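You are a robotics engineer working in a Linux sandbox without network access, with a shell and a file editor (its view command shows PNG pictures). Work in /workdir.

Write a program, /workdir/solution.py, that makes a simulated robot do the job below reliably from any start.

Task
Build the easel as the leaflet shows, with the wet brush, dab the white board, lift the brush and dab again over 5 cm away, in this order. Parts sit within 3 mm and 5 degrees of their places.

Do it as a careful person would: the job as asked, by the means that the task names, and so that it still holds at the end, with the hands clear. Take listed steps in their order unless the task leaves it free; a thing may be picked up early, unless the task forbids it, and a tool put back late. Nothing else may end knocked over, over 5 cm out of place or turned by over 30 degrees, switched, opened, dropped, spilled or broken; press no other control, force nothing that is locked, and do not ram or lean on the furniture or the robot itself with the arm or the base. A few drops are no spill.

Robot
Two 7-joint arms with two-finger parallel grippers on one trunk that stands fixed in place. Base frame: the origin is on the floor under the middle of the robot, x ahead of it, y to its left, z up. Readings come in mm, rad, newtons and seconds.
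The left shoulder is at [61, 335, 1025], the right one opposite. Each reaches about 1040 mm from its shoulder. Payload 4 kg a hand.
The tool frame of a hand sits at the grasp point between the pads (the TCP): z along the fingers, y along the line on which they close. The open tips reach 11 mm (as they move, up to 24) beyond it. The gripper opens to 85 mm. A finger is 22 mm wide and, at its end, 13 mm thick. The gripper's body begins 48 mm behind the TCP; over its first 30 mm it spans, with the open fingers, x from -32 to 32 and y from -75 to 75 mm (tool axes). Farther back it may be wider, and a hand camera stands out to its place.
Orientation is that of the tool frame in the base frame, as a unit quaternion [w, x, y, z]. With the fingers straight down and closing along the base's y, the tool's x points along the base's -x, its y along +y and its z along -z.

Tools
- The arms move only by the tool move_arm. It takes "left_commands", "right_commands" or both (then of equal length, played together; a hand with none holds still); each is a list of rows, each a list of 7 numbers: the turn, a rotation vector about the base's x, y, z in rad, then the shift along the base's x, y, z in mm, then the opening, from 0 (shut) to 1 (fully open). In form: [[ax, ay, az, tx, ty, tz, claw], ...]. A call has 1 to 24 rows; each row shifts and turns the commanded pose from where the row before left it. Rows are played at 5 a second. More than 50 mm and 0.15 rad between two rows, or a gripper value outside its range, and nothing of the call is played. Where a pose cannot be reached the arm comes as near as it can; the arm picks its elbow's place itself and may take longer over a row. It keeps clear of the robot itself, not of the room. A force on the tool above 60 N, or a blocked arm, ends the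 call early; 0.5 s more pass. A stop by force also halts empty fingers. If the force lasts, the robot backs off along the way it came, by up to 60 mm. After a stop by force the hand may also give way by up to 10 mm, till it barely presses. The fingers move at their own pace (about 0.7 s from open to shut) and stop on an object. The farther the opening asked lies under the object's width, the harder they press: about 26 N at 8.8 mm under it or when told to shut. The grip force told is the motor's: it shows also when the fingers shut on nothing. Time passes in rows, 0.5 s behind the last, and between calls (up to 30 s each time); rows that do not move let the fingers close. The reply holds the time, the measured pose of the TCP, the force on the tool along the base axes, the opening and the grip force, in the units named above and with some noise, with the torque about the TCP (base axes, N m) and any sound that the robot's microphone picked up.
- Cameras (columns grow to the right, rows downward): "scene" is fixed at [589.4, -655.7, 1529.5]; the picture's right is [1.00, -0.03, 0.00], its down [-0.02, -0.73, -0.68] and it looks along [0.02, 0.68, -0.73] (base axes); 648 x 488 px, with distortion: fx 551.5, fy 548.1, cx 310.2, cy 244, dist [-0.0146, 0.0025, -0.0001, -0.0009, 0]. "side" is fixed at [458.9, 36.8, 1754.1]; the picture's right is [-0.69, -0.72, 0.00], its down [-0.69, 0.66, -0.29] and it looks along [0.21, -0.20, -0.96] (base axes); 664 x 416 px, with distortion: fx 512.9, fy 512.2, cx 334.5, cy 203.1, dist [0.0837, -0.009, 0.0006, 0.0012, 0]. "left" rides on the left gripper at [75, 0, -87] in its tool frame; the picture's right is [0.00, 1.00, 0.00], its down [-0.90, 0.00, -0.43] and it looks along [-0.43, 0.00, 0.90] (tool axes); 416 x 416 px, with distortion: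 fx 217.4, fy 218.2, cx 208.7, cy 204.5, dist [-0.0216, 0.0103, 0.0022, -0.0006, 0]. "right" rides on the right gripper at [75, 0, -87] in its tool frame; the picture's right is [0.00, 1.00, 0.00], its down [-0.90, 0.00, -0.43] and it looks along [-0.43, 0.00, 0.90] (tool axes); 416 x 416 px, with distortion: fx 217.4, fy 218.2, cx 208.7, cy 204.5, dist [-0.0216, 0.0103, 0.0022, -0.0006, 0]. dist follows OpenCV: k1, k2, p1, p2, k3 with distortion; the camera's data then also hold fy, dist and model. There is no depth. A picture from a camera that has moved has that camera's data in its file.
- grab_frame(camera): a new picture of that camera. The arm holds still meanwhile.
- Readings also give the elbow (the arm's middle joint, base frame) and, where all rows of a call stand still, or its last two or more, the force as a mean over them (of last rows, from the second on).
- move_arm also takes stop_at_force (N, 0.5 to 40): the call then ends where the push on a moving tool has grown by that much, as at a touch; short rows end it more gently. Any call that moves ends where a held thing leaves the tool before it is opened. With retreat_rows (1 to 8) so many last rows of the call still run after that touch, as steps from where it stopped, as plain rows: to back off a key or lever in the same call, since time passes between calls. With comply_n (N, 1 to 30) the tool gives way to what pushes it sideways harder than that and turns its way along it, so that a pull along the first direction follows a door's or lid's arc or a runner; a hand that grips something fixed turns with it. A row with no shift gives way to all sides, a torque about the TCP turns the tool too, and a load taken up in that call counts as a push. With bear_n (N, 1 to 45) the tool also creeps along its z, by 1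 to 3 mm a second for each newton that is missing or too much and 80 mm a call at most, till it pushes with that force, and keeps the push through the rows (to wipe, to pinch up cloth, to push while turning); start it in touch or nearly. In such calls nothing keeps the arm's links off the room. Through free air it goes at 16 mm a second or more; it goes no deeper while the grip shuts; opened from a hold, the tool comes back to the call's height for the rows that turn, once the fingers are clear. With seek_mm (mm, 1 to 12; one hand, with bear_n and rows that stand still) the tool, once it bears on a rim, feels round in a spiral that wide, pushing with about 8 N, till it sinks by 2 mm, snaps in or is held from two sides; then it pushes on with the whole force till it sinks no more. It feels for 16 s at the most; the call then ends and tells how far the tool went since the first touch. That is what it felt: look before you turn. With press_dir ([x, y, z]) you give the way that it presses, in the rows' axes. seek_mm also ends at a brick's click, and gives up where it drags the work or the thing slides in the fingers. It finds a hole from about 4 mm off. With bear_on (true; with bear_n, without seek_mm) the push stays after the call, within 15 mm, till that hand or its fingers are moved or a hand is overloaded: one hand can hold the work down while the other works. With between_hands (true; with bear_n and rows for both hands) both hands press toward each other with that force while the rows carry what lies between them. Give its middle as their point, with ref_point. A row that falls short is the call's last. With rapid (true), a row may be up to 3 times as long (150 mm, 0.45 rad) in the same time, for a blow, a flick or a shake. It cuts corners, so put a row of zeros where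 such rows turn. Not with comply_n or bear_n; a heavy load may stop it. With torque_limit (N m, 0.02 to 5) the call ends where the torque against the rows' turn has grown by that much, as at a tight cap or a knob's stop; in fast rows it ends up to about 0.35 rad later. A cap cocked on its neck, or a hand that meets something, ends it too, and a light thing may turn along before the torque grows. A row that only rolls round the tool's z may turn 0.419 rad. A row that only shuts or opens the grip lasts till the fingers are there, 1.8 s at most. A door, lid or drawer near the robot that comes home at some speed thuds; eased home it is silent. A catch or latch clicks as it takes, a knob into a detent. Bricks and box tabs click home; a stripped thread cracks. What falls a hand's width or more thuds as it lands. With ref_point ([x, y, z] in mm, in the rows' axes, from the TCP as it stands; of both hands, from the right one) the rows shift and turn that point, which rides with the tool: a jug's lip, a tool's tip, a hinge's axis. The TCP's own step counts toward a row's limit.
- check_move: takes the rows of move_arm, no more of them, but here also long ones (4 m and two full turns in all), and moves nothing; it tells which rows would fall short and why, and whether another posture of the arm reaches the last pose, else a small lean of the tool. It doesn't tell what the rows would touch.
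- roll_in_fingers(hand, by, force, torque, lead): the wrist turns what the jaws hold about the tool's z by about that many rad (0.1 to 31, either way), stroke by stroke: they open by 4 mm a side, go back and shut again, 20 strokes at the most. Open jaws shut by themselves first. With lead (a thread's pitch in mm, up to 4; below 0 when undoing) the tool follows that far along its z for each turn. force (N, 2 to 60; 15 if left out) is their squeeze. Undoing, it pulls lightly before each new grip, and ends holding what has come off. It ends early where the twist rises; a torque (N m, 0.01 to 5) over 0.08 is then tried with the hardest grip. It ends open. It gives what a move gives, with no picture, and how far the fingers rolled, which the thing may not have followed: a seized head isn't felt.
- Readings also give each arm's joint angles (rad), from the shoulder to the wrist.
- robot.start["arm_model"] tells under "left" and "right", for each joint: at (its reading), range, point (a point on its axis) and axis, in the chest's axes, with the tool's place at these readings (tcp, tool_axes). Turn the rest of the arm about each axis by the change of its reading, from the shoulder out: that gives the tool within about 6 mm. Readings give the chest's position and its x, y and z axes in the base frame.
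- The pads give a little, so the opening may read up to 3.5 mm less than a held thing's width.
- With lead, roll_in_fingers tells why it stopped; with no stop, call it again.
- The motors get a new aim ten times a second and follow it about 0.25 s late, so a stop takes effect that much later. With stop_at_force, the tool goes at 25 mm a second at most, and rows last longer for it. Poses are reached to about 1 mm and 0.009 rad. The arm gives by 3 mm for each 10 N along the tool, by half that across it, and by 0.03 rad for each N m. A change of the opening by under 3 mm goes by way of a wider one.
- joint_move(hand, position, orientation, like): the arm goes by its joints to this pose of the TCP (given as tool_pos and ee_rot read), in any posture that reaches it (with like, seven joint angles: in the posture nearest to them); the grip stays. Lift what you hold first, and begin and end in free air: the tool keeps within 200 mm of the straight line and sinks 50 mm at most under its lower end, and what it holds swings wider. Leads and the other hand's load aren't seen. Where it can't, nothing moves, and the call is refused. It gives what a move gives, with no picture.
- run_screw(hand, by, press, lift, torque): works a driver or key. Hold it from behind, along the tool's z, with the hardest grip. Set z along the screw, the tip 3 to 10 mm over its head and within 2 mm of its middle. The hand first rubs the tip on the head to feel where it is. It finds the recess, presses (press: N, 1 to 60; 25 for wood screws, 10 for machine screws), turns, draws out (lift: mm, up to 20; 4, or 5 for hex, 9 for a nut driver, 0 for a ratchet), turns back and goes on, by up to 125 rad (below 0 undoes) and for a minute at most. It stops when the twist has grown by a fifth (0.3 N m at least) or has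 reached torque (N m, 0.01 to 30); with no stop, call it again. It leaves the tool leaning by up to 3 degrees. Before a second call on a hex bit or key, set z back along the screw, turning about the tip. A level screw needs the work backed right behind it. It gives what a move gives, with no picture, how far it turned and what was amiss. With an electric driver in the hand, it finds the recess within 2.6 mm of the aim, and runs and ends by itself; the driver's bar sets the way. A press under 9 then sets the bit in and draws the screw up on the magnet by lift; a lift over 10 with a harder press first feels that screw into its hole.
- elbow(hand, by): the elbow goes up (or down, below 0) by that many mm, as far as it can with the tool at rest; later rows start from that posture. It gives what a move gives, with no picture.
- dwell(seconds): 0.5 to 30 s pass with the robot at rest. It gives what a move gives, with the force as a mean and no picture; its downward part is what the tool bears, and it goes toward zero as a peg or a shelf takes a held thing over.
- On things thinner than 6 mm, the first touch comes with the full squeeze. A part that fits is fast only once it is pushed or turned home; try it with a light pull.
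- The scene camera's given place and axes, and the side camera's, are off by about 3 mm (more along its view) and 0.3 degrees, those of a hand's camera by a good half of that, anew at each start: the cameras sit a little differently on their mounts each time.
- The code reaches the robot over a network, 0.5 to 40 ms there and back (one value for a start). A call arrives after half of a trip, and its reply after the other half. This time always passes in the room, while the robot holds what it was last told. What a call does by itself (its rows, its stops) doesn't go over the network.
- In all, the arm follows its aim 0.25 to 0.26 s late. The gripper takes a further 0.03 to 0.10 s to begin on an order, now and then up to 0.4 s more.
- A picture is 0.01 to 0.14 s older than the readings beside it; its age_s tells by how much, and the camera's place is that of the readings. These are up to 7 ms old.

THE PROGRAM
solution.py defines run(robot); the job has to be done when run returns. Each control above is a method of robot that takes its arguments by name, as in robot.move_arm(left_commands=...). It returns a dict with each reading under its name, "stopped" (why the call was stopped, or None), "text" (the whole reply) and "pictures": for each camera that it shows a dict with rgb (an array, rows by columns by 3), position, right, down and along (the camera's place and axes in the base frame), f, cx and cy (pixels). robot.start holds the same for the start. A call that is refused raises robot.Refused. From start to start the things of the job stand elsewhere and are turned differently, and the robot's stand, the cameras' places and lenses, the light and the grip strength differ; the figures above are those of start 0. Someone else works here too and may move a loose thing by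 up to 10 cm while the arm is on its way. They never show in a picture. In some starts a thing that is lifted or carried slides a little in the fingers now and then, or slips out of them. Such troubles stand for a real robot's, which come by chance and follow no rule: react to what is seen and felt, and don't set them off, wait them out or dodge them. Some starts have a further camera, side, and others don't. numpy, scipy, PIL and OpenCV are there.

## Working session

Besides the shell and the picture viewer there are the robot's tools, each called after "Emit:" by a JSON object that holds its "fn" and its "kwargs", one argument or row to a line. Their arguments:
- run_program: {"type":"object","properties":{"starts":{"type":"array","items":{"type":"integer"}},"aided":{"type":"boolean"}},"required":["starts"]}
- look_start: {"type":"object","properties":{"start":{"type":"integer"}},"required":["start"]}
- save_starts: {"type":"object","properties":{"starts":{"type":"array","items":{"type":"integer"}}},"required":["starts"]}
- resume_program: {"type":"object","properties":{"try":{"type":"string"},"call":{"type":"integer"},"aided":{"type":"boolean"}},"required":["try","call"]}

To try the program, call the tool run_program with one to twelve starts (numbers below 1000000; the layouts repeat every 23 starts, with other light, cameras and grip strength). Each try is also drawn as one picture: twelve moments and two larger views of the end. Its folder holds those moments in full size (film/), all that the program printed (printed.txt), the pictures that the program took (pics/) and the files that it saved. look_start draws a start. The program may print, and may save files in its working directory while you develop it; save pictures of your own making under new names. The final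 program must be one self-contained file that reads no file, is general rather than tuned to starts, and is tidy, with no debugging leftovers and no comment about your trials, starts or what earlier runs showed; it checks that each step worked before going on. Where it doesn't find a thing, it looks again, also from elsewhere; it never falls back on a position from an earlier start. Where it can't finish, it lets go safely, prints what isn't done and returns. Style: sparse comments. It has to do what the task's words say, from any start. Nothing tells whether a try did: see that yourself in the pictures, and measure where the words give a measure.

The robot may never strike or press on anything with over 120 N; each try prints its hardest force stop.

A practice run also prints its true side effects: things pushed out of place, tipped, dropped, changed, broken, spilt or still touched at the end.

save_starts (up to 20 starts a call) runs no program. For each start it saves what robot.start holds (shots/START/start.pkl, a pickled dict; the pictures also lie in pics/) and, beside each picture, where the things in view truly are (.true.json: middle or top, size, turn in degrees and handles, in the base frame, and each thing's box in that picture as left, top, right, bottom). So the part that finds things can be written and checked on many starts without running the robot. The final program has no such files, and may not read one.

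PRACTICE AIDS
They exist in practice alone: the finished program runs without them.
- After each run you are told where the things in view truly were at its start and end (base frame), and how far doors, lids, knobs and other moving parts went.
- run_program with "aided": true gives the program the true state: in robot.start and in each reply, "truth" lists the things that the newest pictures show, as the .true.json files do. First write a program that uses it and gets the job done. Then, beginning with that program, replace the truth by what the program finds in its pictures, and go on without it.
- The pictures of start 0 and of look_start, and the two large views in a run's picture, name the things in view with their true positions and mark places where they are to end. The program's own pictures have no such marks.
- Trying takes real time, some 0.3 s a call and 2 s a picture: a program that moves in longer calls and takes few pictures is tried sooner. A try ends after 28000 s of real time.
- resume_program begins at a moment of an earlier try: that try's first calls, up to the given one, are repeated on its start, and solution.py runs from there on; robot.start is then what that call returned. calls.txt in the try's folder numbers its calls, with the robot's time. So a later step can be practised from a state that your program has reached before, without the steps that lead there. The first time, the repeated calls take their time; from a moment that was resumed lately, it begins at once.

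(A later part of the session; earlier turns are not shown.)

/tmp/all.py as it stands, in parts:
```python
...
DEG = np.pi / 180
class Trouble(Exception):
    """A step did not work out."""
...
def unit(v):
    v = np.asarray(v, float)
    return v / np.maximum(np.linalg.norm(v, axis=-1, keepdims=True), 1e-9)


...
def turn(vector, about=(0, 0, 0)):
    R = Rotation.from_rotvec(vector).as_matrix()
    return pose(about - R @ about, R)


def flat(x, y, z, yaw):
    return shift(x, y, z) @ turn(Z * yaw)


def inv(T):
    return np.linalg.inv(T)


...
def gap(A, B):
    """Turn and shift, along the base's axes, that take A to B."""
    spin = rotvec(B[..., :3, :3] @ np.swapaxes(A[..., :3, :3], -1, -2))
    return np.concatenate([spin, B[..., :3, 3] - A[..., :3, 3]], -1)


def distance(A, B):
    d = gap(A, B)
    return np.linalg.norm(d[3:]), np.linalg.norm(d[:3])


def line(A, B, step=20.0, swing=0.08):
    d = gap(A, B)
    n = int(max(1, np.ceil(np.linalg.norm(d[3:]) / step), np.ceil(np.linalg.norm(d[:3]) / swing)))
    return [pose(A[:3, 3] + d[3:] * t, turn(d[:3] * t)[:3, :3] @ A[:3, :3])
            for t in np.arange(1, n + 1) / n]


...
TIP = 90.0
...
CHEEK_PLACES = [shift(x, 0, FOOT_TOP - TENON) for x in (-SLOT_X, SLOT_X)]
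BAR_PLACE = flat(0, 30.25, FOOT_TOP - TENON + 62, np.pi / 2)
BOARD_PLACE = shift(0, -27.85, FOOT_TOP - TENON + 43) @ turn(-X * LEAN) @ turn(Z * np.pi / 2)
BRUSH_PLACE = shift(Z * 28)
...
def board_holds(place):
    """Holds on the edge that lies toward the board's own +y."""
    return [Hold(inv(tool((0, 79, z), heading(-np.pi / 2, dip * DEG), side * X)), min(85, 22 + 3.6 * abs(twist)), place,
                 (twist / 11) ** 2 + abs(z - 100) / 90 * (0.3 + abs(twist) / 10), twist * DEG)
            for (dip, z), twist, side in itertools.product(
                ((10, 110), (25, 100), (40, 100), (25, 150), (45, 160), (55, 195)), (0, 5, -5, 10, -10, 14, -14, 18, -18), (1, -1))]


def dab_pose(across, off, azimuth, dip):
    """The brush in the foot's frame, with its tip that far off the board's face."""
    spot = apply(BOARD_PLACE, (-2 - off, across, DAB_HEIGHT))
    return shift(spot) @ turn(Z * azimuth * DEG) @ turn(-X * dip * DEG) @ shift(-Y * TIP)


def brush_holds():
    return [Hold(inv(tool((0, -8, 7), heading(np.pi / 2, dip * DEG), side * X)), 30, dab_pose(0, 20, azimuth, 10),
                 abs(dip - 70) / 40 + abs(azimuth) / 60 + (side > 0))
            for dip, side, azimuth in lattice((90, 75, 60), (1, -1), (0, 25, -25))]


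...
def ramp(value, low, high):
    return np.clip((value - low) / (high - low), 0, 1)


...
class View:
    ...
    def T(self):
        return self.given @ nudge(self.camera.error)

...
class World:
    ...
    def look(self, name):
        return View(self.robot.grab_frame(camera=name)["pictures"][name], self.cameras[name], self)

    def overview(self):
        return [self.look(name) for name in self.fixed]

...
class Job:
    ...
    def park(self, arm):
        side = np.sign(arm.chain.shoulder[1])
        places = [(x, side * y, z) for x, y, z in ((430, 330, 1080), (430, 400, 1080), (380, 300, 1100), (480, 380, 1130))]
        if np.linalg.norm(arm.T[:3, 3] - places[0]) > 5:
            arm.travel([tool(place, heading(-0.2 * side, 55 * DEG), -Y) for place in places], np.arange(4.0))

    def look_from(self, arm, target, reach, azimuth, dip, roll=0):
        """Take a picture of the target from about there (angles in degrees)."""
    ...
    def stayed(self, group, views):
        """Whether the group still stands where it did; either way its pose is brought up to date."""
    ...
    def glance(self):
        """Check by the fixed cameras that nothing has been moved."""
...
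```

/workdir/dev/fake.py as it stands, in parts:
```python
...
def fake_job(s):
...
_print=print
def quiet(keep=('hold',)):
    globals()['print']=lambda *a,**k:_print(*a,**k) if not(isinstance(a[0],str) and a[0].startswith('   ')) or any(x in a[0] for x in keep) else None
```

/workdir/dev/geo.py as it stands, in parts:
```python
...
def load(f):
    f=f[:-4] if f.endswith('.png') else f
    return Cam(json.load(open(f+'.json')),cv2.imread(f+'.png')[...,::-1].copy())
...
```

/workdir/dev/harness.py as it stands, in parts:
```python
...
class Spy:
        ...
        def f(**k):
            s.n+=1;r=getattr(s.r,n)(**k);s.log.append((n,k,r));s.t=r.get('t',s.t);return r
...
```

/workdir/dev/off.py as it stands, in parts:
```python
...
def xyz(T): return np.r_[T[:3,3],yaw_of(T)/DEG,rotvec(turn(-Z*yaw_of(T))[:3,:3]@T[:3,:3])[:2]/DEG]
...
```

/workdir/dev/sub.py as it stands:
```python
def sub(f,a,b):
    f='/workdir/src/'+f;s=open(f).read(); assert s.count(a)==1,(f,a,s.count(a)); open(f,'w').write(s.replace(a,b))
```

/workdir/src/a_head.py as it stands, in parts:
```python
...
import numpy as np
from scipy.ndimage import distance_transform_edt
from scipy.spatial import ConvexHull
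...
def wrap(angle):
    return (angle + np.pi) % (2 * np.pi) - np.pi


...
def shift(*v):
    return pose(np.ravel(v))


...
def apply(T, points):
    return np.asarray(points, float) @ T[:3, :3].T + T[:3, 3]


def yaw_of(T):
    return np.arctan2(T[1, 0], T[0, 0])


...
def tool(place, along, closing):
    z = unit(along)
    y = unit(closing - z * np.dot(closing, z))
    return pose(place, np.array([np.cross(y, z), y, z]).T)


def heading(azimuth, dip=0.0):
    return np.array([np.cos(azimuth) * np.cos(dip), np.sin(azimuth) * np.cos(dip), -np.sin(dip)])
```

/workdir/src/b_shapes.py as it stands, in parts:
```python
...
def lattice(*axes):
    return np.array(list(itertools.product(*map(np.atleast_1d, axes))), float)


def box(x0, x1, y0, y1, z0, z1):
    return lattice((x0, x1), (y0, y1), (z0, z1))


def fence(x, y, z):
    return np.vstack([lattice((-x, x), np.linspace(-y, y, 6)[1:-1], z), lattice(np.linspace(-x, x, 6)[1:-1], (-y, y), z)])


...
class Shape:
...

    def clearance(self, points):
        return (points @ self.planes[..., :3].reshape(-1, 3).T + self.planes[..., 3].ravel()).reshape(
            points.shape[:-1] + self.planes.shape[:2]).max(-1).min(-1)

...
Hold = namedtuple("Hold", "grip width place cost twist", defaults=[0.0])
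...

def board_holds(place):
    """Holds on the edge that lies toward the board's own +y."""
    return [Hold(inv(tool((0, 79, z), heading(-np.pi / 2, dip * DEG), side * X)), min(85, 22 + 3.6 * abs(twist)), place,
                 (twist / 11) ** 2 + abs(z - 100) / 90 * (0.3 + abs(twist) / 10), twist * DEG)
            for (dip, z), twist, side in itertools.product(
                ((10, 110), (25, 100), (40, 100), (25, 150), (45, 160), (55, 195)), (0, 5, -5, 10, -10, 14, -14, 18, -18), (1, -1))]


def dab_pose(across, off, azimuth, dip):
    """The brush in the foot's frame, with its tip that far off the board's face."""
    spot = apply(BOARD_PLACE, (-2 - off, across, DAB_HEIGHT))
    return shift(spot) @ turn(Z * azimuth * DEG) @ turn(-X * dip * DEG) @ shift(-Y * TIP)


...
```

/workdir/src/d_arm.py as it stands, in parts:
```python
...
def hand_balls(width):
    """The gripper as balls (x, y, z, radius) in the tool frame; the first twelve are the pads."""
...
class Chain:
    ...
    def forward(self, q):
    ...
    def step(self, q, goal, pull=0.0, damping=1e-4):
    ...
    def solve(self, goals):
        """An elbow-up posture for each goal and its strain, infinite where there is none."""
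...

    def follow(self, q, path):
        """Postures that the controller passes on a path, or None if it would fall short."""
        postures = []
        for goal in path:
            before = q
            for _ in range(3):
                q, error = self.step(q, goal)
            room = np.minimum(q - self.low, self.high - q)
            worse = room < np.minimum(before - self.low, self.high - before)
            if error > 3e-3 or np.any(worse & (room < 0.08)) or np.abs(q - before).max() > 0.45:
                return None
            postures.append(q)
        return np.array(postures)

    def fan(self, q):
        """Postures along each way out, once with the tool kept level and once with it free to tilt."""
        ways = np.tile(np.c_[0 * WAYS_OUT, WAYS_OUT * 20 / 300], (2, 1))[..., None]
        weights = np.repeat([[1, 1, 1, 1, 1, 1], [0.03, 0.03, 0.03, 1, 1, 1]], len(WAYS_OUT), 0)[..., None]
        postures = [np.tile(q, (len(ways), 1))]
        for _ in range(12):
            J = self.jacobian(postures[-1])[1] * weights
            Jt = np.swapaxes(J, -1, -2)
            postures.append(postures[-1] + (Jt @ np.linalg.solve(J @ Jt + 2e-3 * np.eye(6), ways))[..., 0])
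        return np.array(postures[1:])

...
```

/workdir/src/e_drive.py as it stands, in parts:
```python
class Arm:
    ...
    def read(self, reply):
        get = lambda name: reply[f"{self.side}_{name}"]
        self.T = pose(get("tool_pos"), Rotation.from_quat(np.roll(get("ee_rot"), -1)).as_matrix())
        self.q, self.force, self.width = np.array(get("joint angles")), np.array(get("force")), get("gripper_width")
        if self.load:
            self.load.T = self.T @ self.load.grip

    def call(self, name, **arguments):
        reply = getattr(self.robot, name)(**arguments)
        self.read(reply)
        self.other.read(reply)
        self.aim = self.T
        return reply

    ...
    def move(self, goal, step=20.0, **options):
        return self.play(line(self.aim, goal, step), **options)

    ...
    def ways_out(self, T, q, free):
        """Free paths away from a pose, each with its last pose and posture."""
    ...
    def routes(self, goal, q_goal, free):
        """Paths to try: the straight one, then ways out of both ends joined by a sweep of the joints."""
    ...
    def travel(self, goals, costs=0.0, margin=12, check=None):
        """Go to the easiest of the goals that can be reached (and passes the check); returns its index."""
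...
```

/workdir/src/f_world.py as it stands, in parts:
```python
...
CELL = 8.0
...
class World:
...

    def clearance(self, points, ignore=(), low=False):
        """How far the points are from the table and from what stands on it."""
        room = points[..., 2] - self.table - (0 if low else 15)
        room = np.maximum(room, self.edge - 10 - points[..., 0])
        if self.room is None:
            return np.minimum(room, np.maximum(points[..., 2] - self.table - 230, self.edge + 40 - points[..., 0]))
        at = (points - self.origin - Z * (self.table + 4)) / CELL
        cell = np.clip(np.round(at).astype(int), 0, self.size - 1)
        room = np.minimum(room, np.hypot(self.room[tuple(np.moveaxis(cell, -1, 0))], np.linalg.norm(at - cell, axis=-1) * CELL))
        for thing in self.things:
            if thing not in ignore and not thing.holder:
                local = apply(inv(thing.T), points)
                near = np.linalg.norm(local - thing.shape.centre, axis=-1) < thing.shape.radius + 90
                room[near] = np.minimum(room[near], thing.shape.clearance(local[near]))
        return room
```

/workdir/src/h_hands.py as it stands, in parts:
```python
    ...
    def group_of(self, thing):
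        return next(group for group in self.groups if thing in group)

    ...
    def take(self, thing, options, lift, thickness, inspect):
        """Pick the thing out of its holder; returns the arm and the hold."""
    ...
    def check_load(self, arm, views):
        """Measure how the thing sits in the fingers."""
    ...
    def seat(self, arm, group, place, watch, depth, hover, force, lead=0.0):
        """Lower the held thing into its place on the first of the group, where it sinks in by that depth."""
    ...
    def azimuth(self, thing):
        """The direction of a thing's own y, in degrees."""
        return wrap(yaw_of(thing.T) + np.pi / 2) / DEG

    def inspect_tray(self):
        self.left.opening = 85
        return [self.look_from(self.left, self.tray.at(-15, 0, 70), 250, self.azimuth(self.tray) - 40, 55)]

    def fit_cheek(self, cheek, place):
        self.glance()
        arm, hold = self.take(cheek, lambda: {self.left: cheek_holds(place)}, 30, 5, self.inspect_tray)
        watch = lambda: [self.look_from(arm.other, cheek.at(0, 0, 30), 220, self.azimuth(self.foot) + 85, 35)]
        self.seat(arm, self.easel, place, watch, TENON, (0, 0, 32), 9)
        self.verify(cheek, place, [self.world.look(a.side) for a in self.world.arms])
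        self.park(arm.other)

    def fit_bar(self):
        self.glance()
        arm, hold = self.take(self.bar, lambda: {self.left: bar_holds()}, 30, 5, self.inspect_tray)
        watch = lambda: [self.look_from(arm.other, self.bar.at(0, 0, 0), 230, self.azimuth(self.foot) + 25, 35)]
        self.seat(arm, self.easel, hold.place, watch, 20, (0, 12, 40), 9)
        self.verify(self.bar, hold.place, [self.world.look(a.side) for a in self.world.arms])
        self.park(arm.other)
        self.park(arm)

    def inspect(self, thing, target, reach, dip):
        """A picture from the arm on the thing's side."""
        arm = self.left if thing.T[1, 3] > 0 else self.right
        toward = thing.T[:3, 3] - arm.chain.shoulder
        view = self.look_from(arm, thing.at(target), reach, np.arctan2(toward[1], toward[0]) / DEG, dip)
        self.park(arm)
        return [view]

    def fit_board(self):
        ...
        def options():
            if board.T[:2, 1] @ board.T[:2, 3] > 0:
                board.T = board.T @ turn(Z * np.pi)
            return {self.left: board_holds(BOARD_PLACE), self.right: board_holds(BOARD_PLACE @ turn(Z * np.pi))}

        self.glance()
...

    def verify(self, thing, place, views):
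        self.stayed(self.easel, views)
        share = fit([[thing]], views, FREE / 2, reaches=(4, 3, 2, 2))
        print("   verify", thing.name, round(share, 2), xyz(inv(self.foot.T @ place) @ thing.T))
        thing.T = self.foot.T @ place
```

```bash
cd /workdir; cat > /tmp/t.py <<'E'
exec(open('/workdir/dev/fake.py').read());quiet()
def board_table(s,fp):
    job=fake_job(s);w=job.world;job.foot.T=flat(fp[0],fp[1],740,fp[2]*DEG);b=job.board
    for c,p in zip(job.cheeks+[job.bar],CHEEK_PLACES+[BAR_PLACE]): c.T=job.foot.T@p
    for a in w.arms: job.park(a)
    if b.T[:2,1]@b.T[:2,3]>0: b.T=b.T@turn(Z*np.pi)
    out=[]
    for flip in(0,np.pi):
      for arm,pl in((job.left,BOARD_PLACE),(job.right,BOARD_PLACE@turn(Z*np.pi))):
        H=board_holds(pl);picks=np.array([b.T@turn(Z*(h.twist+flip))@inv(h.grip) for h in H]);puts=np.array([job.foot.T@pl@inv(h.grip) for h in H])
        q1,s1=arm.chain.solve(picks);q2,s2=arm.chain.solve(puts);c=s1+s2+[h.cost for h in H];i=c.argmin()
        out.append(f'{arm.side[0]}{int(flip>0)} pick {s1.min():.1f} put {s2.min():.1f} best {c[i]:.1f} i{i//18} tw{H[i].twist/DEG:.0f}' if np.isfinite(s1.min()) else '-')
    print(s,' | '.join(out))
for s in range(23): board_table(s,(630,20,-100))
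E
python /tmp/t.py
```

```text
0 l0 pick 0.7 put 0.1 best 3.9 i1 tw18 | - | - | r1 pick 0.2 put 0.1 best 2.3 i2 tw-14
1 - | r0 pick 0.1 put 0.1 best 1.3 i2 tw-10 | l1 pick 0.4 put 0.1 best 3.5 i2 tw18 | -
2 l0 pick 0.2 put 0.1 best 2.5 i1 tw14 | - | - | r1 pick 0.1 put 0.1 best 1.1 i2 tw-5
3 - | r0 pick 0.1 put 0.1 best 0.2 i2 tw0 | - | -
4 l0 pick 3.4 put 0.1 best 7.2 i1 tw18 | - | - | r1 pick 0.1 put 0.1 best 1.3 i2 tw-10
5 l0 pick 0.1 put 0.1 best 1.6 i2 tw10 | - | - | r1 pick 0.1 put 0.1 best 1.3 i2 tw-10
6 l0 pick 0.1 put 0.1 best 1.1 i1 tw5 | - | - | r1 pick 0.2 put 0.1 best 2.5 i2 tw-14
7 - | r0 pick 0.1 put 0.1 best 0.5 i2 tw0 | - | -
8 - | r0 pick 0.1 put 0.1 best 0.2 i2 tw0 | - | -
9 l0 pick 1.5 put 0.1 best 4.8 i1 tw18 | - | - | r1 pick 0.3 put 0.1 best 3.0 i2 tw-14
10 - | r0 pick 0.1 put 0.1 best 0.3 i2 tw0 | - | -
11 - | r0 pick 0.1 put 0.1 best 0.2 i2 tw0 | - | -
12 l0 pick 0.0 put 0.1 best 0.5 i2 tw0 | r0 pick 0.2 put 0.1 best 2.2 i2 tw14 | - | -
13 l0 pick 0.2 put 0.1 best 1.6 i1 tw10 | - | - | r1 pick 0.7 put 0.1 best 3.5 i2 tw-18
14 - | r0 pick 0.1 put 0.1 best 1.1 i2 tw-5 | l1 pick 0.1 put 0.1 best 2.0 i2 tw10 | -
15 l0 pick 2.9 put 0.1 best 6.3 i0 tw18 | - | - | r1 pick 0.5 put 0.1 best 3.3 i2 tw-18
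16 l0 pick 0.0 put 0.1 best 0.3 i2 tw0 | r0 pick 2.0 put 0.1 best 5.3 i1 tw18 | - | -
17 l0 pick 0.2 put 0.1 best 1.0 i1 tw5 | r0 pick 0.1 put 0.1 best 1.5 i2 tw10 | - | -
18 - | r0 pick 0.1 put 0.1 best 0.6 i2 tw-5 | - | -
19 - | r0 pick 0.1 put 0.1 best 0.9 i2 tw-5 | - | -
20 l0 pick 0.3 put 0.1 best 2.7 i1 tw14 | - | - | r1 pick 0.5 put 0.1 best 3.3 i2 tw-18
21 l0 pick 0.0 put 0.1 best 0.3 i2 tw0 | - | - | -
22 - | r0 pick 0.1 put 0.1 best 0.4 i2 tw0 | - | -
```

```bash
cd /workdir; python - <<'E'
import sys;sys.path.insert(0,'dev')
from sub import sub
s=open('src/b_shapes.py').read()
a=s.index('def board_holds(');b=s.index('def dab_pose')
s=s[:a]+'''def board_holds(way):
    """Holds on the edge that lies toward way * y."""
    return [Hold(inv(tool((0, way * 79, z), heading(-way * np.pi / 2, dip * DEG), side * X)), min(85, 22 + 3.6 * twist),
                 BOARD_PLACE, (twist / 11) ** 2 + abs(z - 100) / 90 * (0.3 + twist / 10), way * twist * DEG)
            for (dip, z), twist, side in itertools.product(
                ((10, 110), (25, 100), (40, 100), (25, 150), (45, 160), (55, 195)), (0, 4, 8, 11, 14, 17, 20), (1, -1))]


'''+s[b:]
open('src/b_shapes.py','w').write(s)
sub('h_hands.py','''            if board.T[:2, 1] @ board.T[:2, 3] > 0:
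                board.T = board.T @ turn(Z * np.pi)
            return {self.left: board_holds(BOARD_PLACE), self.right: board_holds(BOARD_PLACE @ turn(Z * np.pi))}
''','''            if board.T[1, 1] < 0:
                board.T = board.T @ turn(Z * np.pi)
            return {self.left: board_holds(1), self.right: board_holds(-1)}
''')
sub('h_hands.py','watch, 20, (0, 12, 40), 9)','watch, 20, (0, 16, 58), 9)')
sub('a_head.py','from scipy.ndimage import distance_transform_edt','from scipy.ndimage import distance_transform_edt, grey_erosion, uniform_filter1d')
s=open('src/f_world.py').read()
a=s.index('    def clearance(')
s=s[:a]+'''    def clearance(self, points, ignore=(), low=False):
        """How far the points are from the table and from what stands on it."""
        room = points[..., 2] - self.table - (0 if low else 15)
        room = np.maximum(room, self.edge - 10 - points[..., 0])
        if self.room is None:
            return np.minimum(room, np.maximum(points[..., 2] - self.table - 230, self.edge + 40 - points[..., 0]))
        return np.minimum(room, self.nearest(points, ignore))

    def nearest(self, points, ignore=()):
        at = (points - self.origin - Z * (self.table + 4)) / CELL
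        cell = np.clip(np.round(at).astype(int), 0, self.size - 1)
        room = np.hypot(self.room[tuple(np.moveaxis(cell, -1, 0))], np.linalg.norm(at - cell, axis=-1) * CELL)
        for thing in self.things:
            if thing not in ignore and not thing.holder:
                local = apply(inv(thing.T), points)
                near = np.linalg.norm(local - thing.shape.centre, axis=-1) < thing.shape.radius + 90
                room[near] = np.minimum(room[near], thing.shape.clearance(local[near]))
        return room
'''
open('src/f_world.py','w').write(s)
s=open('src/d_arm.py').read()
a=s.index('    def follow(');b=s.index('    def fan(')
s=s[:a]+'''    def advance(self, q, goal):
        """The posture in which the controller reaches a nearby goal, and whether it does."""
        before = q
        for _ in range(3):
            q, error = self.step(q, goal)
        room = np.minimum(q - self.low, self.high - q)
        cornered = (room < np.minimum(before - self.low, self.high - before)) & (room < 0.08)
        return q, (error < 3e-3) & ~cornered.any(-1) & (np.abs(q - before).max(-1) < 0.45)

    def follow(self, q, path):
        """Postures that the controller passes on a path, or None if it would fall short."""
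        postures = []
        for goal in path:
            q, reached = self.advance(q, goal)
            if not reached:
                return None
            postures.append(q)
        return np.array(postures)

'''+s[b:]
open('src/d_arm.py','w').write(s)
E
cat > src/f_x_slide.py <<'E'


# ---------------------------------------------------------------- sliding the foot

def foot_path(world, foot):
    """Poses through which the foot can slide to a handy place, facing the robot; one pose if it is at one."""
    steps = np.array([10.0, 10.0, 10 * DEG])
    start = np.r_[foot.T[:2, 3], yaw_of(foot.T)]
    x, y, yaw = np.meshgrid(*(start[i] + steps[i] * (np.arange(2 * n + 1) - n) for i, n in enumerate((17, 17, 27))), indexing="ij")
    span = np.arange(-280, 281, 4)
    room = world.nearest(lattice(start[0] + span, start[1] + span, world.table + 20), [foot]).reshape(len(span), -1)
    rim = np.vstack([fence(75, 65, 0), box(-75, 75, -65, 65, 0, 0)[::2]]) @ (1, 1j, 0)
    rim = (x + 1j * y)[..., None] + np.exp(1j * yaw)[..., None] * rim
    free = room[tuple(np.round((part - middle - span[0]) / 4).astype(int)
                      for part, middle in zip((rim.real, rim.imag), start))].min(-1)
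    overhang = world.edge - rim.real.min(-1)
    toll = 3 * ramp(free, 45, 0) ** 2 + 30 * ramp(free, 8, -4) + 30 * ramp(overhang, 0, 40) + 3 * ramp(x, 720, 800)
    behind = np.stack([x - 30 * np.sin(yaw), y + 30 * np.cos(yaw)], -1)
    stretch = np.linalg.norm(behind - world.arms[0].chain.shoulder[:2], axis=-1)
    unhandy = (3 * (wrap(yaw + 100 * DEG) / (10 * DEG)) ** 2 + 12 * (np.maximum(stretch - 640, 0) / 40) ** 2
               + 2 * (np.maximum(np.abs(y - 20) - 40, 0) / 30) ** 2 + 4 * toll + 100 * ramp(overhang, -4, 20))
    lengths = np.linalg.norm(lattice(*[(-1, 0, 1)] * 3), axis=1).reshape(3, 3, 3)
    value = unhandy
    for _ in range(45):
        value = np.minimum(value, grey_erosion(value, structure=-lengths, mode="nearest") + toll)
    nodes = [np.array(x.shape) // 2]
    while unhandy[tuple(nodes[-1])] > value[tuple(nodes[-1])] + 5 * (len(nodes) == 1) and len(nodes) < 45:
        near = np.clip(nodes[-1] + lattice(*[(-1, 0, 1)] * 3).astype(int), 0, np.array(x.shape) - 1)
        nodes.append(near[np.argmin(value[tuple(near.T)] + np.where(lengths.ravel() > 0, lengths.ravel(), np.inf))])
    places = start + steps * (nodes - nodes[0])
    places[1:-1] = uniform_filter1d(places, 3, axis=0)[1:-1]
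    return np.array([flat(x, y, world.table, yaw) for x, y, yaw in places])


def wall_presses():
    """Tool poses, in the foot's frame, with the shut fingers 6 mm outside a wall: [wall, spot, lean and roll]."""
    tips, presses = hand_balls(0)[:4], []
    for wall, spot, out, aside, roll in lattice(range(4), (-35, 0, 35), (3, 20, 36), (-25, 0, 25), range(4)):
        T = turn(Y * out * DEG) @ turn(X * aside * DEG) @ turn(Z * roll * np.pi / 2) @ turn(Y * np.pi)
        centres = apply(T, tips[:, :3])
        place = np.array([(75, 65)[int(wall) % 2] + 13, spot * (1 if wall < 2 else -1), 11.5])
        place -= (centres[:, 0].min(), centres[:, 1].mean(), centres[:, 2].min())
        presses.append(turn(Z * wall * np.pi / 2) @ shift(place) @ T)
    return np.reshape(presses, (4, 3, -1, 4, 4))


def press_progress(arm, foot, path, presses):
    """For each press, the arm's postures along the path, how many steps it lasts, and its strain."""
    world, hand = arm.world, hand_balls(0)
    postures, lasts, strain = np.zeros((len(presses), len(path), 7)), np.zeros(len(presses), int), np.zeros(len(presses))
    goals = path[0] @ presses
    wrists = np.linalg.norm(goals[:, :3, 3] - 310 * goals[:, :3, 2] - arm.chain.shoulder, axis=1)
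    balls = hand[:, :3] @ np.swapaxes(goals[:, :3, :3], 1, 2) + goals[:, None, :3, 3]
    live = np.flatnonzero((wrists < 735) & ((world.nearest(balls, [foot]) - hand[:, 3]).min(1) > 3))
    if len(live):
        q, cost = arm.chain.solve(goals[live])
        live, q = live[cost < 4], q[cost < 4]
    for k, place in enumerate(path):
        if not len(live):
            break
        q, good = arm.chain.advance(q, place @ presses[live])
        centres, radii = arm.chain.balls(q, hand)
        now = arm.chain.strain(q)
        good &= (now < 4) & ((world.clearance(centres, [foot], low=True) - radii).min(1) > 3)
        live, q = live[good], q[good]
        postures[live, k], lasts[live], strain[live] = q, k, np.maximum(strain[live], now[good])
    return postures, lasts, strain


def strokes(world, foot, path):
    """Ways for the two hands to slide the foot between them, best first: (steps, a press for each arm)."""
    presses, hand = wall_presses(), hand_balls(0)
    flat_presses, numbers = presses.reshape(-1, 4, 4), np.arange(presses[..., 0, 0].size).reshape(presses.shape[:3])
    runs = [press_progress(arm, foot, path, flat_presses) for arm in world.arms]
    found = []
    for wall, spot in np.ndindex(4, 3):
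        sides = []
        for arm, (postures, lasts, strain), own in zip(world.arms, runs, (numbers[wall, spot], numbers[wall - 2, spot])):
            best = [i for i in sorted(own, key=lambda i: strain[i] - lasts[i])[:10] if lasts[i]]
            sides.append([(i, lasts[i], strain[i], *arm.chain.balls(postures[i, :lasts[i] + 1], hand)) for i in best])
        for (i, n, a, these, radii), (j, m, b, those, _) in itertools.product(*sides):
            steps = min(n, m)
            apart = np.linalg.norm(these[:steps + 1, :, None] - those[:steps + 1, None], axis=-1) - radii - radii[:, None]
            steps = int(np.logical_and.accumulate(apart.min((1, 2)) > 26).sum()) - 1
            if steps > 0:
                found.append((steps - 0.4 * (a + b) - 0.4 * (spot != 1), steps, flat_presses[[i, j]]))
    return [(steps, pair) for _, steps, pair in sorted(found, key=lambda stroke: -stroke[0])]
E
cat > /tmp/t.py <<'E'
exec(open('/workdir/dev/fake.py').read());quiet()
for s in map(int,sys.argv[1:]):
    job=fake_job(s);w=job.world;t0=time.time();out=[]
    for a in w.arms: job.park(a)
    for k in range(12):
        path=foot_path(w,job.foot)
        if len(path)==1: break
        if k==0: out.append(f'goal {xyz(path[-1])[[0,1,3]].round()}')
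        S=strokes(w,job.foot,path)
        if not S: out.append('STUCK');break
        out.append(f'{S[0][0]}/{len(path)-1}');job.foot.T=path[S[0][0]]
    print(s,*out,xyz(job.foot.T)[[0,1,3]].round(),round(time.time()-t0),flush=True)
E
export OMP_NUM_THREADS=1; (python /tmp/t.py 0 1 2 3 4 5 6 7 8 9 10 11 > /tmp/o1 2>&1 & python /tmp/t.py 12 13 14 15 16 17 18 19 20 21 22 > /tmp/o2 2>&1; wait); cat /tmp/o1 /tmp/o2
```

```text
0 goal [576. -30. -95.] 11/11 [576. -30. -95.] 3
1 goal [ 606.   67. -106.] 7/7 [ 606.   67. -106.] 5
2 goal [577.   1. -97.] 11/11 [577.   1. -97.] 3
3 goal [582.   9. -97.] 5/5 [582.   9. -97.] 4
4 goal [591.  27. -99.] 6/6 [591.  27. -99.] 5
5 goal [ 585.   13. -101.] 10/10 [ 585.   13. -101.] 5
6 goal [ 597.   27. -100.] 10/10 [ 597.   27. -100.] 5
7 goal [572.  -6. -96.] 8/8 [572.  -6. -96.] 5
8 goal [575. -42. -98.] 12/12 [575. -42. -98.] 4
9 goal [619.   7. -95.] 9/18 9/9 [619.   7. -95.] 7
10 goal [ 604.   58. -100.] 12/17 5/5 [ 607.   58. -100.] 5
11 goal [ 584.   18. -100.] 4/4 [ 584.   18. -100.] 5
12 goal [624.  66. -99.] 12/17 5/5 [621.  66. -99.] 7
13 goal [593.  24. -98.] 10/10 [593.  24. -98.] 5
14 goal [ 637.  117. -109.] 11/16 5/5 [ 637.  117. -109.] 5
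15 goal [563.   1. -90.] 7/17 1/10 2/9 7/7 [563.  -6. -90.] 9
16 goal [621.  71. -95.] 2/2 [621.  71. -95.] 4
17 goal [578. -22. -97.] 9/9 [578. -22. -97.] 5
18 goal [ 575.  -16. -101.] 15/15 [ 575.  -16. -101.] 4
19 goal [ 615.   70. -101.] 10/10 [ 615.   70. -101.] 4
20 goal [ 606.   40. -102.] 8/17 9/9 [ 606.   40. -102.] 6
21 goal [ 579.   14. -101.] 6/6 [ 579.   14. -101.] 5
22 goal [627.  -6. -96.] 9/9 [627.  -6. -96.] 5
```

```bash
cd /workdir; python - <<'E'
import sys;sys.path.insert(0,'dev')
from sub import sub
sub('h_hands.py','''    def inspect_tray(self):''','''    def face_foot(self):
        """Slide the foot round between both hands till its front faces the robot."""
        world = self.world
        for _ in range(12):
            self.glance()
            path = foot_path(world, self.foot)
            if len(path) == 1:
                return
            for steps, presses in strokes(world, self.foot, path)[:40:3]:
                try:
                    self.slide(path[:steps + 1], presses)
                    break
                except NoWay:
                    continue
            else:
                break
            self.stayed(self.easel, self.inspect(self.foot, (0, 0, 0), 300, 65) + world.overview())
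            print("   foot", steps, len(path) - 1, xyz(self.foot.T), xyz(inv(path[steps]) @ self.foot.T))
        raise Trouble("the foot could not be turned to face the robot")

    def slide(self, path, presses):
        foot, arms = self.foot, self.world.arms
        for arm, press in zip(arms, presses):
            arm.opening = 0
            arm.travel([shift(Z * 40) @ foot.T @ press], margin=6, check=lambda i, q: arm.chain.follow(q, path @ press) is not None)
        if self.stayed(self.easel, [self.world.look(arm.side) for arm in arms]):
            if not any(arm.move(foot.T @ press, step=5, stop_at_force=8) for arm, press in zip(arms, presses)):
                self.squeeze([path[0]] * 6)
                places = [path[0]] + [T for A, B in zip(path, path[1:]) for T in line(A, B, 6, 0.05)]
                for i in range(0, len(places) - 1, 24):
                    if not self.squeeze(places[i:i + 25]):
                        break
                for arm in arms:
                    arm.move(shift(6 * unit((arm.T - arm.other.T)[:3, 3])) @ arm.T)
            for arm in arms:
                arm.move(shift(Z * 40) @ arm.T)
        for arm in arms:
            arm.opening = 85
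            self.park(arm)

    def squeeze(self, places):
        """Carry the foot through the poses, pressed between the hands; says whether that went through."""
        foot, right, places = self.foot, self.right, np.array(places)
        rows, before = np.c_[gap(places[:-1], places[1:]), np.zeros(len(places) - 1)].tolist(), right.T
        reply = right.call("move_arm", left_commands=rows, right_commands=rows, between_hands=True, bear_n=18,
                           ref_point=(foot.at(0, 0, 29) - right.T[:3, 3]).tolist())
        self.left.aim = self.left.T
        print("   squeeze", reply["stopped"], self.left.force, right.force)
        if np.any(rows):
            moved = right.T @ inv(before) @ foot.T
            foot.T = flat(*moved[:2, 3], self.world.table, yaw_of(moved))
        return not reply["stopped"] and distance(foot.T, places[-1])[0] < 15

    def inspect_tray(self):''')
sub('h_hands.py','''    def verify(''','''    def take_brush(self):
        self.glance()
        options = lambda: {arm: brush_holds() for arm in self.world.arms}
        self.take(self.brush, options, 35, 11, lambda: self.inspect(self.brush, (0, 0, 0), 260, 65))

    def dab(self, across):
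        arm, brush, foot = self.brush.holder, self.brush, self.foot
        angles = lattice((0, 15, -15, 30, -30), (10, 25, -5))

        def tool_at(off, i):
            return foot.T @ dab_pose(across, off, *angles[i]) @ inv(brush.grip)

        goals = [tool_at(25, i) for i in range(len(angles))]
        i = arm.travel(goals, np.abs(angles - (0, 10)).sum(1) / 30, margin=8,
                       check=lambda i, q: arm.chain.follow(q, [tool_at(-5, i)]) is not None)
        aside = 45 * np.sign(arm.chain.shoulder[1])
        views = [self.look_from(arm.other, brush.at(0, 70, 0), 260, self.azimuth(foot) + aside, 30), self.world.look(arm.side)]
        self.stayed(self.easel, views)
        self.check_load(arm, views)
        arm.move(tool_at(5, i))
        stopped = arm.move(tool_at(-3, i), step=0.6, stop_at_force=1.5)
        print("   dab", stopped, apply(inv(self.board.T), brush.at(0, TIP, 0)), arm.force)
        arm.move(tool_at(25, i))
        views = [self.world.look(a.side) for a in self.world.arms]

    def return_brush(self):
        arm = self.brush.holder
        self.park(arm.other)
        self.seat(arm, self.group_of(self.rest), BRUSH_PLACE, lambda: self.world.overview(), 8, (0, 0, 35), 3)
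        self.park(arm)

    def verify(''')
E
cat >> dev/fake.py <<'E'
def whole(job,after=lambda n:None):
    for n,f in(('foot',job.face_foot),('c0',lambda:job.fit_cheek(job.cheeks[0],CHEEK_PLACES[0])),('c1',lambda:job.fit_cheek(job.cheeks[1],CHEEK_PLACES[1])),('bar',job.fit_bar),('board',job.fit_board),('brush',job.take_brush),('d0',lambda:job.dab(-35)),('d1',lambda:job.dab(35)),('back',job.return_brush)):
        f();after(n)
E
cat > /tmp/t.py <<'E'
exec(open('/workdir/dev/fake.py').read());quiet(())
for s in map(int,sys.argv[1:]):
    job=fake_job(s);w=job.world;t0=time.time();out=[]
    try:
        for a in w.arms: job.park(a)
        whole(job,lambda n:out.append(f'{n}:{time.time()-t0:.0f}'))
    except Trouble as e: out.append(f'FAIL {e} '+'>'.join(f.name for f in traceback.extract_tb(e.__traceback__)[2:]))
    print(s,*out,w.robot.n,w.robot.rows,flush=True)
E
cat > dev/all.sh <<'E'
export OMP_NUM_THREADS=1 OPENBLAS_NUM_THREADS=1; f=$1; shift; A=("$@"); [ ${#A[@]} = 0 ] && A=($(seq 0 22)); h=$(( (${#A[@]}+1)/2 ))
(python $f ${A[@]:0:$h} > /tmp/o1 2>&1 & sleep 1; python $f ${A[@]:$h} > /tmp/o2 2>&1; wait); cat /tmp/o1 /tmp/o2
E
bash dev/all.sh /tmp/t.py
```

```text
0 foot:6 c0:10 c1:15 bar:26 FAIL the right arm finds no way fit_board>seat>bring>travel 77 717
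1 foot:5 c0:16 c1:23 FAIL the left arm finds no way fit_bar>take2>take>inspect_tray>look_from>travel 54 497
2 foot:7 c0:16 c1:21 bar:46 FAIL the right arm finds no way fit_board>seat>bring>travel 82 794
3 foot:9 c0:20 c1:27 FAIL the left arm finds no way fit_bar>take2>take>inspect_tray>look_from>travel 48 459
4 foot:8 c0:15 c1:21 bar:30 FAIL the right arm finds no way fit_board>seat>bring>travel 77 711
5 foot:6 c0:19 c1:25 bar:34 FAIL the right arm finds no way fit_board>seat>bring>travel 77 751
6 foot:7 c0:17 c1:21 bar:32 FAIL the left arm finds no way fit_board>seat>bring>travel 77 723
7 foot:7 c0:12 c1:18 bar:35 FAIL the right arm finds no way fit_board>seat>bring>travel 79 751
8 foot:4 c0:13 c1:18 FAIL the left arm finds no way fit_bar>take2>take>inspect_tray>look_from>travel 52 513
9 foot:11 FAIL the left arm finds no way <lambda>>fit_cheek>seat>bring>travel 44 523
10 foot:8 FAIL the left arm finds no way <lambda>>fit_cheek>seat>bring>travel 45 530
11 foot:5 c0:11 c1:17 FAIL the left arm finds no way fit_bar>take2>take>inspect_tray>look_from>travel 50 504
12 foot:12 c0:18 c1:23 bar:28 FAIL the left arm finds no way fit_board>seat>bring>travel 102 942
13 foot:6 c0:14 FAIL the left arm finds no way <lambda>>fit_cheek>seat>bring>travel 45 440
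14 foot:11 c0:22 c1:34 bar:41 FAIL the right arm finds no way fit_board>seat>bring>travel 108 1107
15 foot:19 c0:25 c1:32 bar:55 FAIL the right arm finds no way fit_board>seat>bring>travel 119 1197
16 foot:5 c0:15 c1:21 FAIL the left arm finds no way fit_bar>take2>take>inspect_tray>look_from>travel 51 425
17 foot:7 c0:17 c1:22 FAIL the left arm finds no way fit_bar>take2>take>inspect_tray>look_from>travel 54 580
18 foot:9 c0:18 c1:27 FAIL the left arm finds no way fit_bar>take2>take>inspect_tray>look_from>travel 62 702
19 foot:6 FAIL the left arm finds no way <lambda>>fit_cheek>seat>bring>travel 29 307
20 foot:13 FAIL the left arm finds no way <lambda>>fit_cheek>seat>bring>travel 45 513
21 foot:6 c0:12 c1:17 bar:25 FAIL the left arm finds no way fit_board>seat>bring>travel 80 763
22 foot:4 c0:9 c1:17 FAIL the left arm finds no way fit_bar>seat>bring>travel 60 593
```

```bash
cd /workdir; cat >> dev/fake.py <<'E'
def culprit(a,q):
    c,r=a.balls(q);w=a.world;d=w.clearance(c,(a.load,))-r;k=d.argmin()
    who=min(w.things,key=lambda t:1e9 if t.holder else t.shape.clearance(apply(inv(t.T),c[k])))
    return f'{a.clearance(q):.0f} (room {d[k]:.0f} ball {k}/{len(d)} tool {apply(inv(a.chain.forward(q)[0]),c[k]).round()} near {who.name} {apply(inv(who.T),c[k]).round()})'
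def why(e):
    tb=e.__traceback__;fr=None
    while tb:
        if tb.tb_frame.f_code.co_name=='travel': fr=tb.tb_frame
        tb=tb.tb_next
    if not fr: return
    L=fr.f_locals;a=L['self'];i=np.argmin(L['total']);q=L['q'][i];goal=L['goals'][i]
    _print('  here',culprit(a,a.q),a.q,'\n  goal',culprit(a,q),q,'strain',L['total'][i].round(1),'tried',L['tried'],'check',L['check'] and L['check'](i,q))
    if not np.isfinite(L['total'][i]): return
    margin=L['margin'];ends=np.array([a.q,q]);places,room=a.chain.forward(ends)[0][:,:3,3],a.clearance(ends)
    def free(q):
        away=np.linalg.norm(a.chain.forward(q)[0][...,None,:3,3]-places,axis=-1)
        return a.clearance(q)>=np.minimum(margin+4,(room-2+.1*away).min(-1))
    _print('  ways',[np.bincount([len(x[0]) for x in a.ways_out(T,qq,free)],minlength=13)[[3,7,12]] for T,qq in((a.T,a.q),(goal,q))],end=' ')
    for p in itertools.islice(a.routes(goal,q,free),10):
        Q=a.chain.follow(a.q,p);_print('F' if Q is None else f'{a.clearance(Q).min():.0f}/{a.clearance(np.linspace(np.vstack([a.q,Q[:-1]]),Q,5)).min():.0f}',end=' ')
    _print()
E
sed -i "s/    except Trouble as e: out.append(\(.*\))$/    except Trouble as e: out.append(\1);why(e)/" /tmp/t.py; cp /tmp/t.py dev/plan.py; bash dev/all.sh dev/plan.py 0 1 9 13 19 22 6 3
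```

```text
  here 13 (room 13 ball 71/215 tool [68.  2. 75.] near board holder [ -2. -65.  66.]) [-0.24  1.24 -0.02  0.51 -0.86  1.4  -1.48] 
  goal 8 (room 8 ball 1/215 tool [-5. -7. 18.] near cheek [ 17.  -1. 169.]) [-0.05  0.79 -0.02  1.5  -0.94  1.25 -1.24] strain 0.1 tried 0 check True
  ways [array([17, 15, 14]), array([16, 15, 14])] -5/-5 8/8 8/8 8/8 8/8 8/8 8/8 8/8 8/8 8/8 
0 foot:6 c0:10 c1:15 bar:25 FAIL the right arm finds no way fit_board>seat>bring>travel 77 717
  here 31 (room 31 ball 3/59 tool [  5. -50.   4.] near cheek [ 40. -31. 120.]) [ 0.94  0.61  0.47  1.85 -0.42  0.28  0.05] 
  goal 131 (room 131 ball 1/59 tool [ -5. -50.   4.] near parts tray [-157.  -39.  153.]) [-0.63  0.47 -0.01  2.17 -1.27  0.76  2.4 ] strain 0.8 tried 13 check None
  ways [array([12, 12, 10]), array([28, 22, 20])] 32/23 36/28 36/28 36/28 36/28 36/28 36/28 36/28 36/28 36/28 
1 foot:8 c0:20 c1:27 FAIL the left arm finds no way fit_bar>take2>take>inspect_tray>look_from>travel 54 497
  here 10 (room 10 ball 14/269 tool [  4.  23. -25.] near cheek [-19. -22. 131.]) [ 2.91 -0.72  2.56  1.92 -1.3  -0.37  1.43] 
  goal 17 (room 17 ball 166/269 tool [-58.   0.  55.] near foot [-45. -24.  38.]) [ 0.93  0.7   0.47  1.84  0.29  0.09 -0.84] strain 0.1 tried 1 check True
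  ways [array([14, 11,  8]), array([27, 23, 17])] F F F F F F F F F F 
9 foot:14 FAIL the left arm finds no way <lambda>>fit_cheek>seat>bring>travel 44 523
  here 15 (room 15 ball 166/269 tool [-50.   0.  63.] near parts tray [  0. -24.  36.]) [-0.07  0.66 -0.58  1.9  -1.85 -0.53  1.66] 
  goal 17 (room 17 ball 166/269 tool [-50.  -0.  63.] near foot [ 45. -24.  38.]) [ 0.72  0.7  -0.    1.64  0.61  0.47 -1.08] strain 0.1 tried 1 check True
  ways [array([24, 23, 14]), array([20, 16, 15])] -8/-8 F F F F F F F F F 
13 foot:8 c0:17 FAIL the left arm finds no way <lambda>>fit_cheek>seat>bring>travel 45 440
  here 10 (room 10 ball 14/269 tool [  4.  23. -25.] near cheek [-19. -22. 131.]) [ 2.68 -0.8   2.14  2.16 -1.33 -1.02  0.97] 
  goal 17 (room 17 ball 166/269 tool [-58.   0.  55.] near foot [-45. -24.  38.]) [ 0.65  0.62  0.28  1.97  0.01 -0.06 -0.28] strain 0.1 tried 1 check True
  ways [array([14,  6,  5]), array([28, 21, 11])] -9/-9 10/6 F F F 6/6 F F F 5/5 
19 foot:6 FAIL the left arm finds no way <lambda>>fit_cheek>seat>bring>travel 29 307
  here 18 (room 18 ball 92/147 tool [62.  0. 39.] near parts tray [ 42. -62.  39.]) [ 0.07  1.08 -0.62  0.97  0.57  1.24  2.05] 
  goal 21 (room 21 ball 32/147 tool [  0.   0. -66.] near cheek [ 45.  46. 225.]) [ 0.51  1.17  0.    0.31 -0.    1.66 -1.97] strain 1.8 tried 0 check False
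  ways [array([21, 16, 14]), array([6, 2, 0])] F 11/11 13/11 14/12 15/14 15/14 15/14 11/10 15/14 15/14 
22 foot:7 c0:13 c1:24 FAIL the left arm finds no way fit_bar>seat>bring>travel 60 593
  here 13 (room 13 ball 177/215 tool [66.  2. 77.] near board holder [ 2. 62. 66.]) [ 0.37  1.22  0.25  0.57 -1.12  1.09 -1.71] 
  goal 8 (room 8 ball 0/215 tool [-5.  7. 17.] near cheek [-17.  -1. 169.]) [-0.02  1.   -0.03  1.02 -0.79  1.56 -1.33] strain 0.1 tried 0 check True
  ways [array([20, 15, 13]), array([15, 14,  9])] -6/-7 8/8 8/8 8/8 8/8 8/8 8/8 8/8 8/8 8/6 
6 foot:8 c0:16 c1:22 bar:33 FAIL the left arm finds no way fit_board>seat>bring>travel 77 723
  here 31 (room 31 ball 3/59 tool [  5. -49.   4.] near cheek [ 40. -40. 115.]) [ 0.86  0.65 -0.    1.85 -1.86 -0.44  1.26] 
  goal 131 (room 131 ball 0/59 tool [-5. 50.  5.] near cross bar [-108. -138.  144.]) [-0.98  0.7  -0.99  2.18  0.   -0.    0.9 ] strain 0.5 tried 13 check None
  ways [array([16, 15, 14]), array([28, 22, 18])] F F 31/28 F F F F F F F 
3 foot:9 c0:19 c1:26 FAIL the left arm finds no way fit_bar>take2>take>inspect_tray>look_from>travel 48 459
```

```bash
cd /workdir; python - <<'E'
import pickle,glob
st=pickle.load(open('shots/0/start.pkl','rb'));print(st['arm_model']['left']['range'])
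for f in sorted(glob.glob('runs/*/log.pkl')):
    for n,k,r in pickle.load(open(f,'rb')):
        if n in('joint_move',): print(f,k,r['text'][:400])
E
grep -l joint_move runs/*/solution.py
```

```text
[[-3.05433, 3.05433], [-2.19911, 2.19911], [-3.05433, 3.05433], [0.03491, 2.53073], [-3.05433, 3.05433], [-2.04204, 2.04204], [-3.05433, 3.05433]]
runs/005_start0/solution.py
runs/006_start0/solution.py
runs/007_start0/solution.py
runs/008_start0/solution.py
runs/009_start20/solution.py
runs/010_start16/solution.py
```

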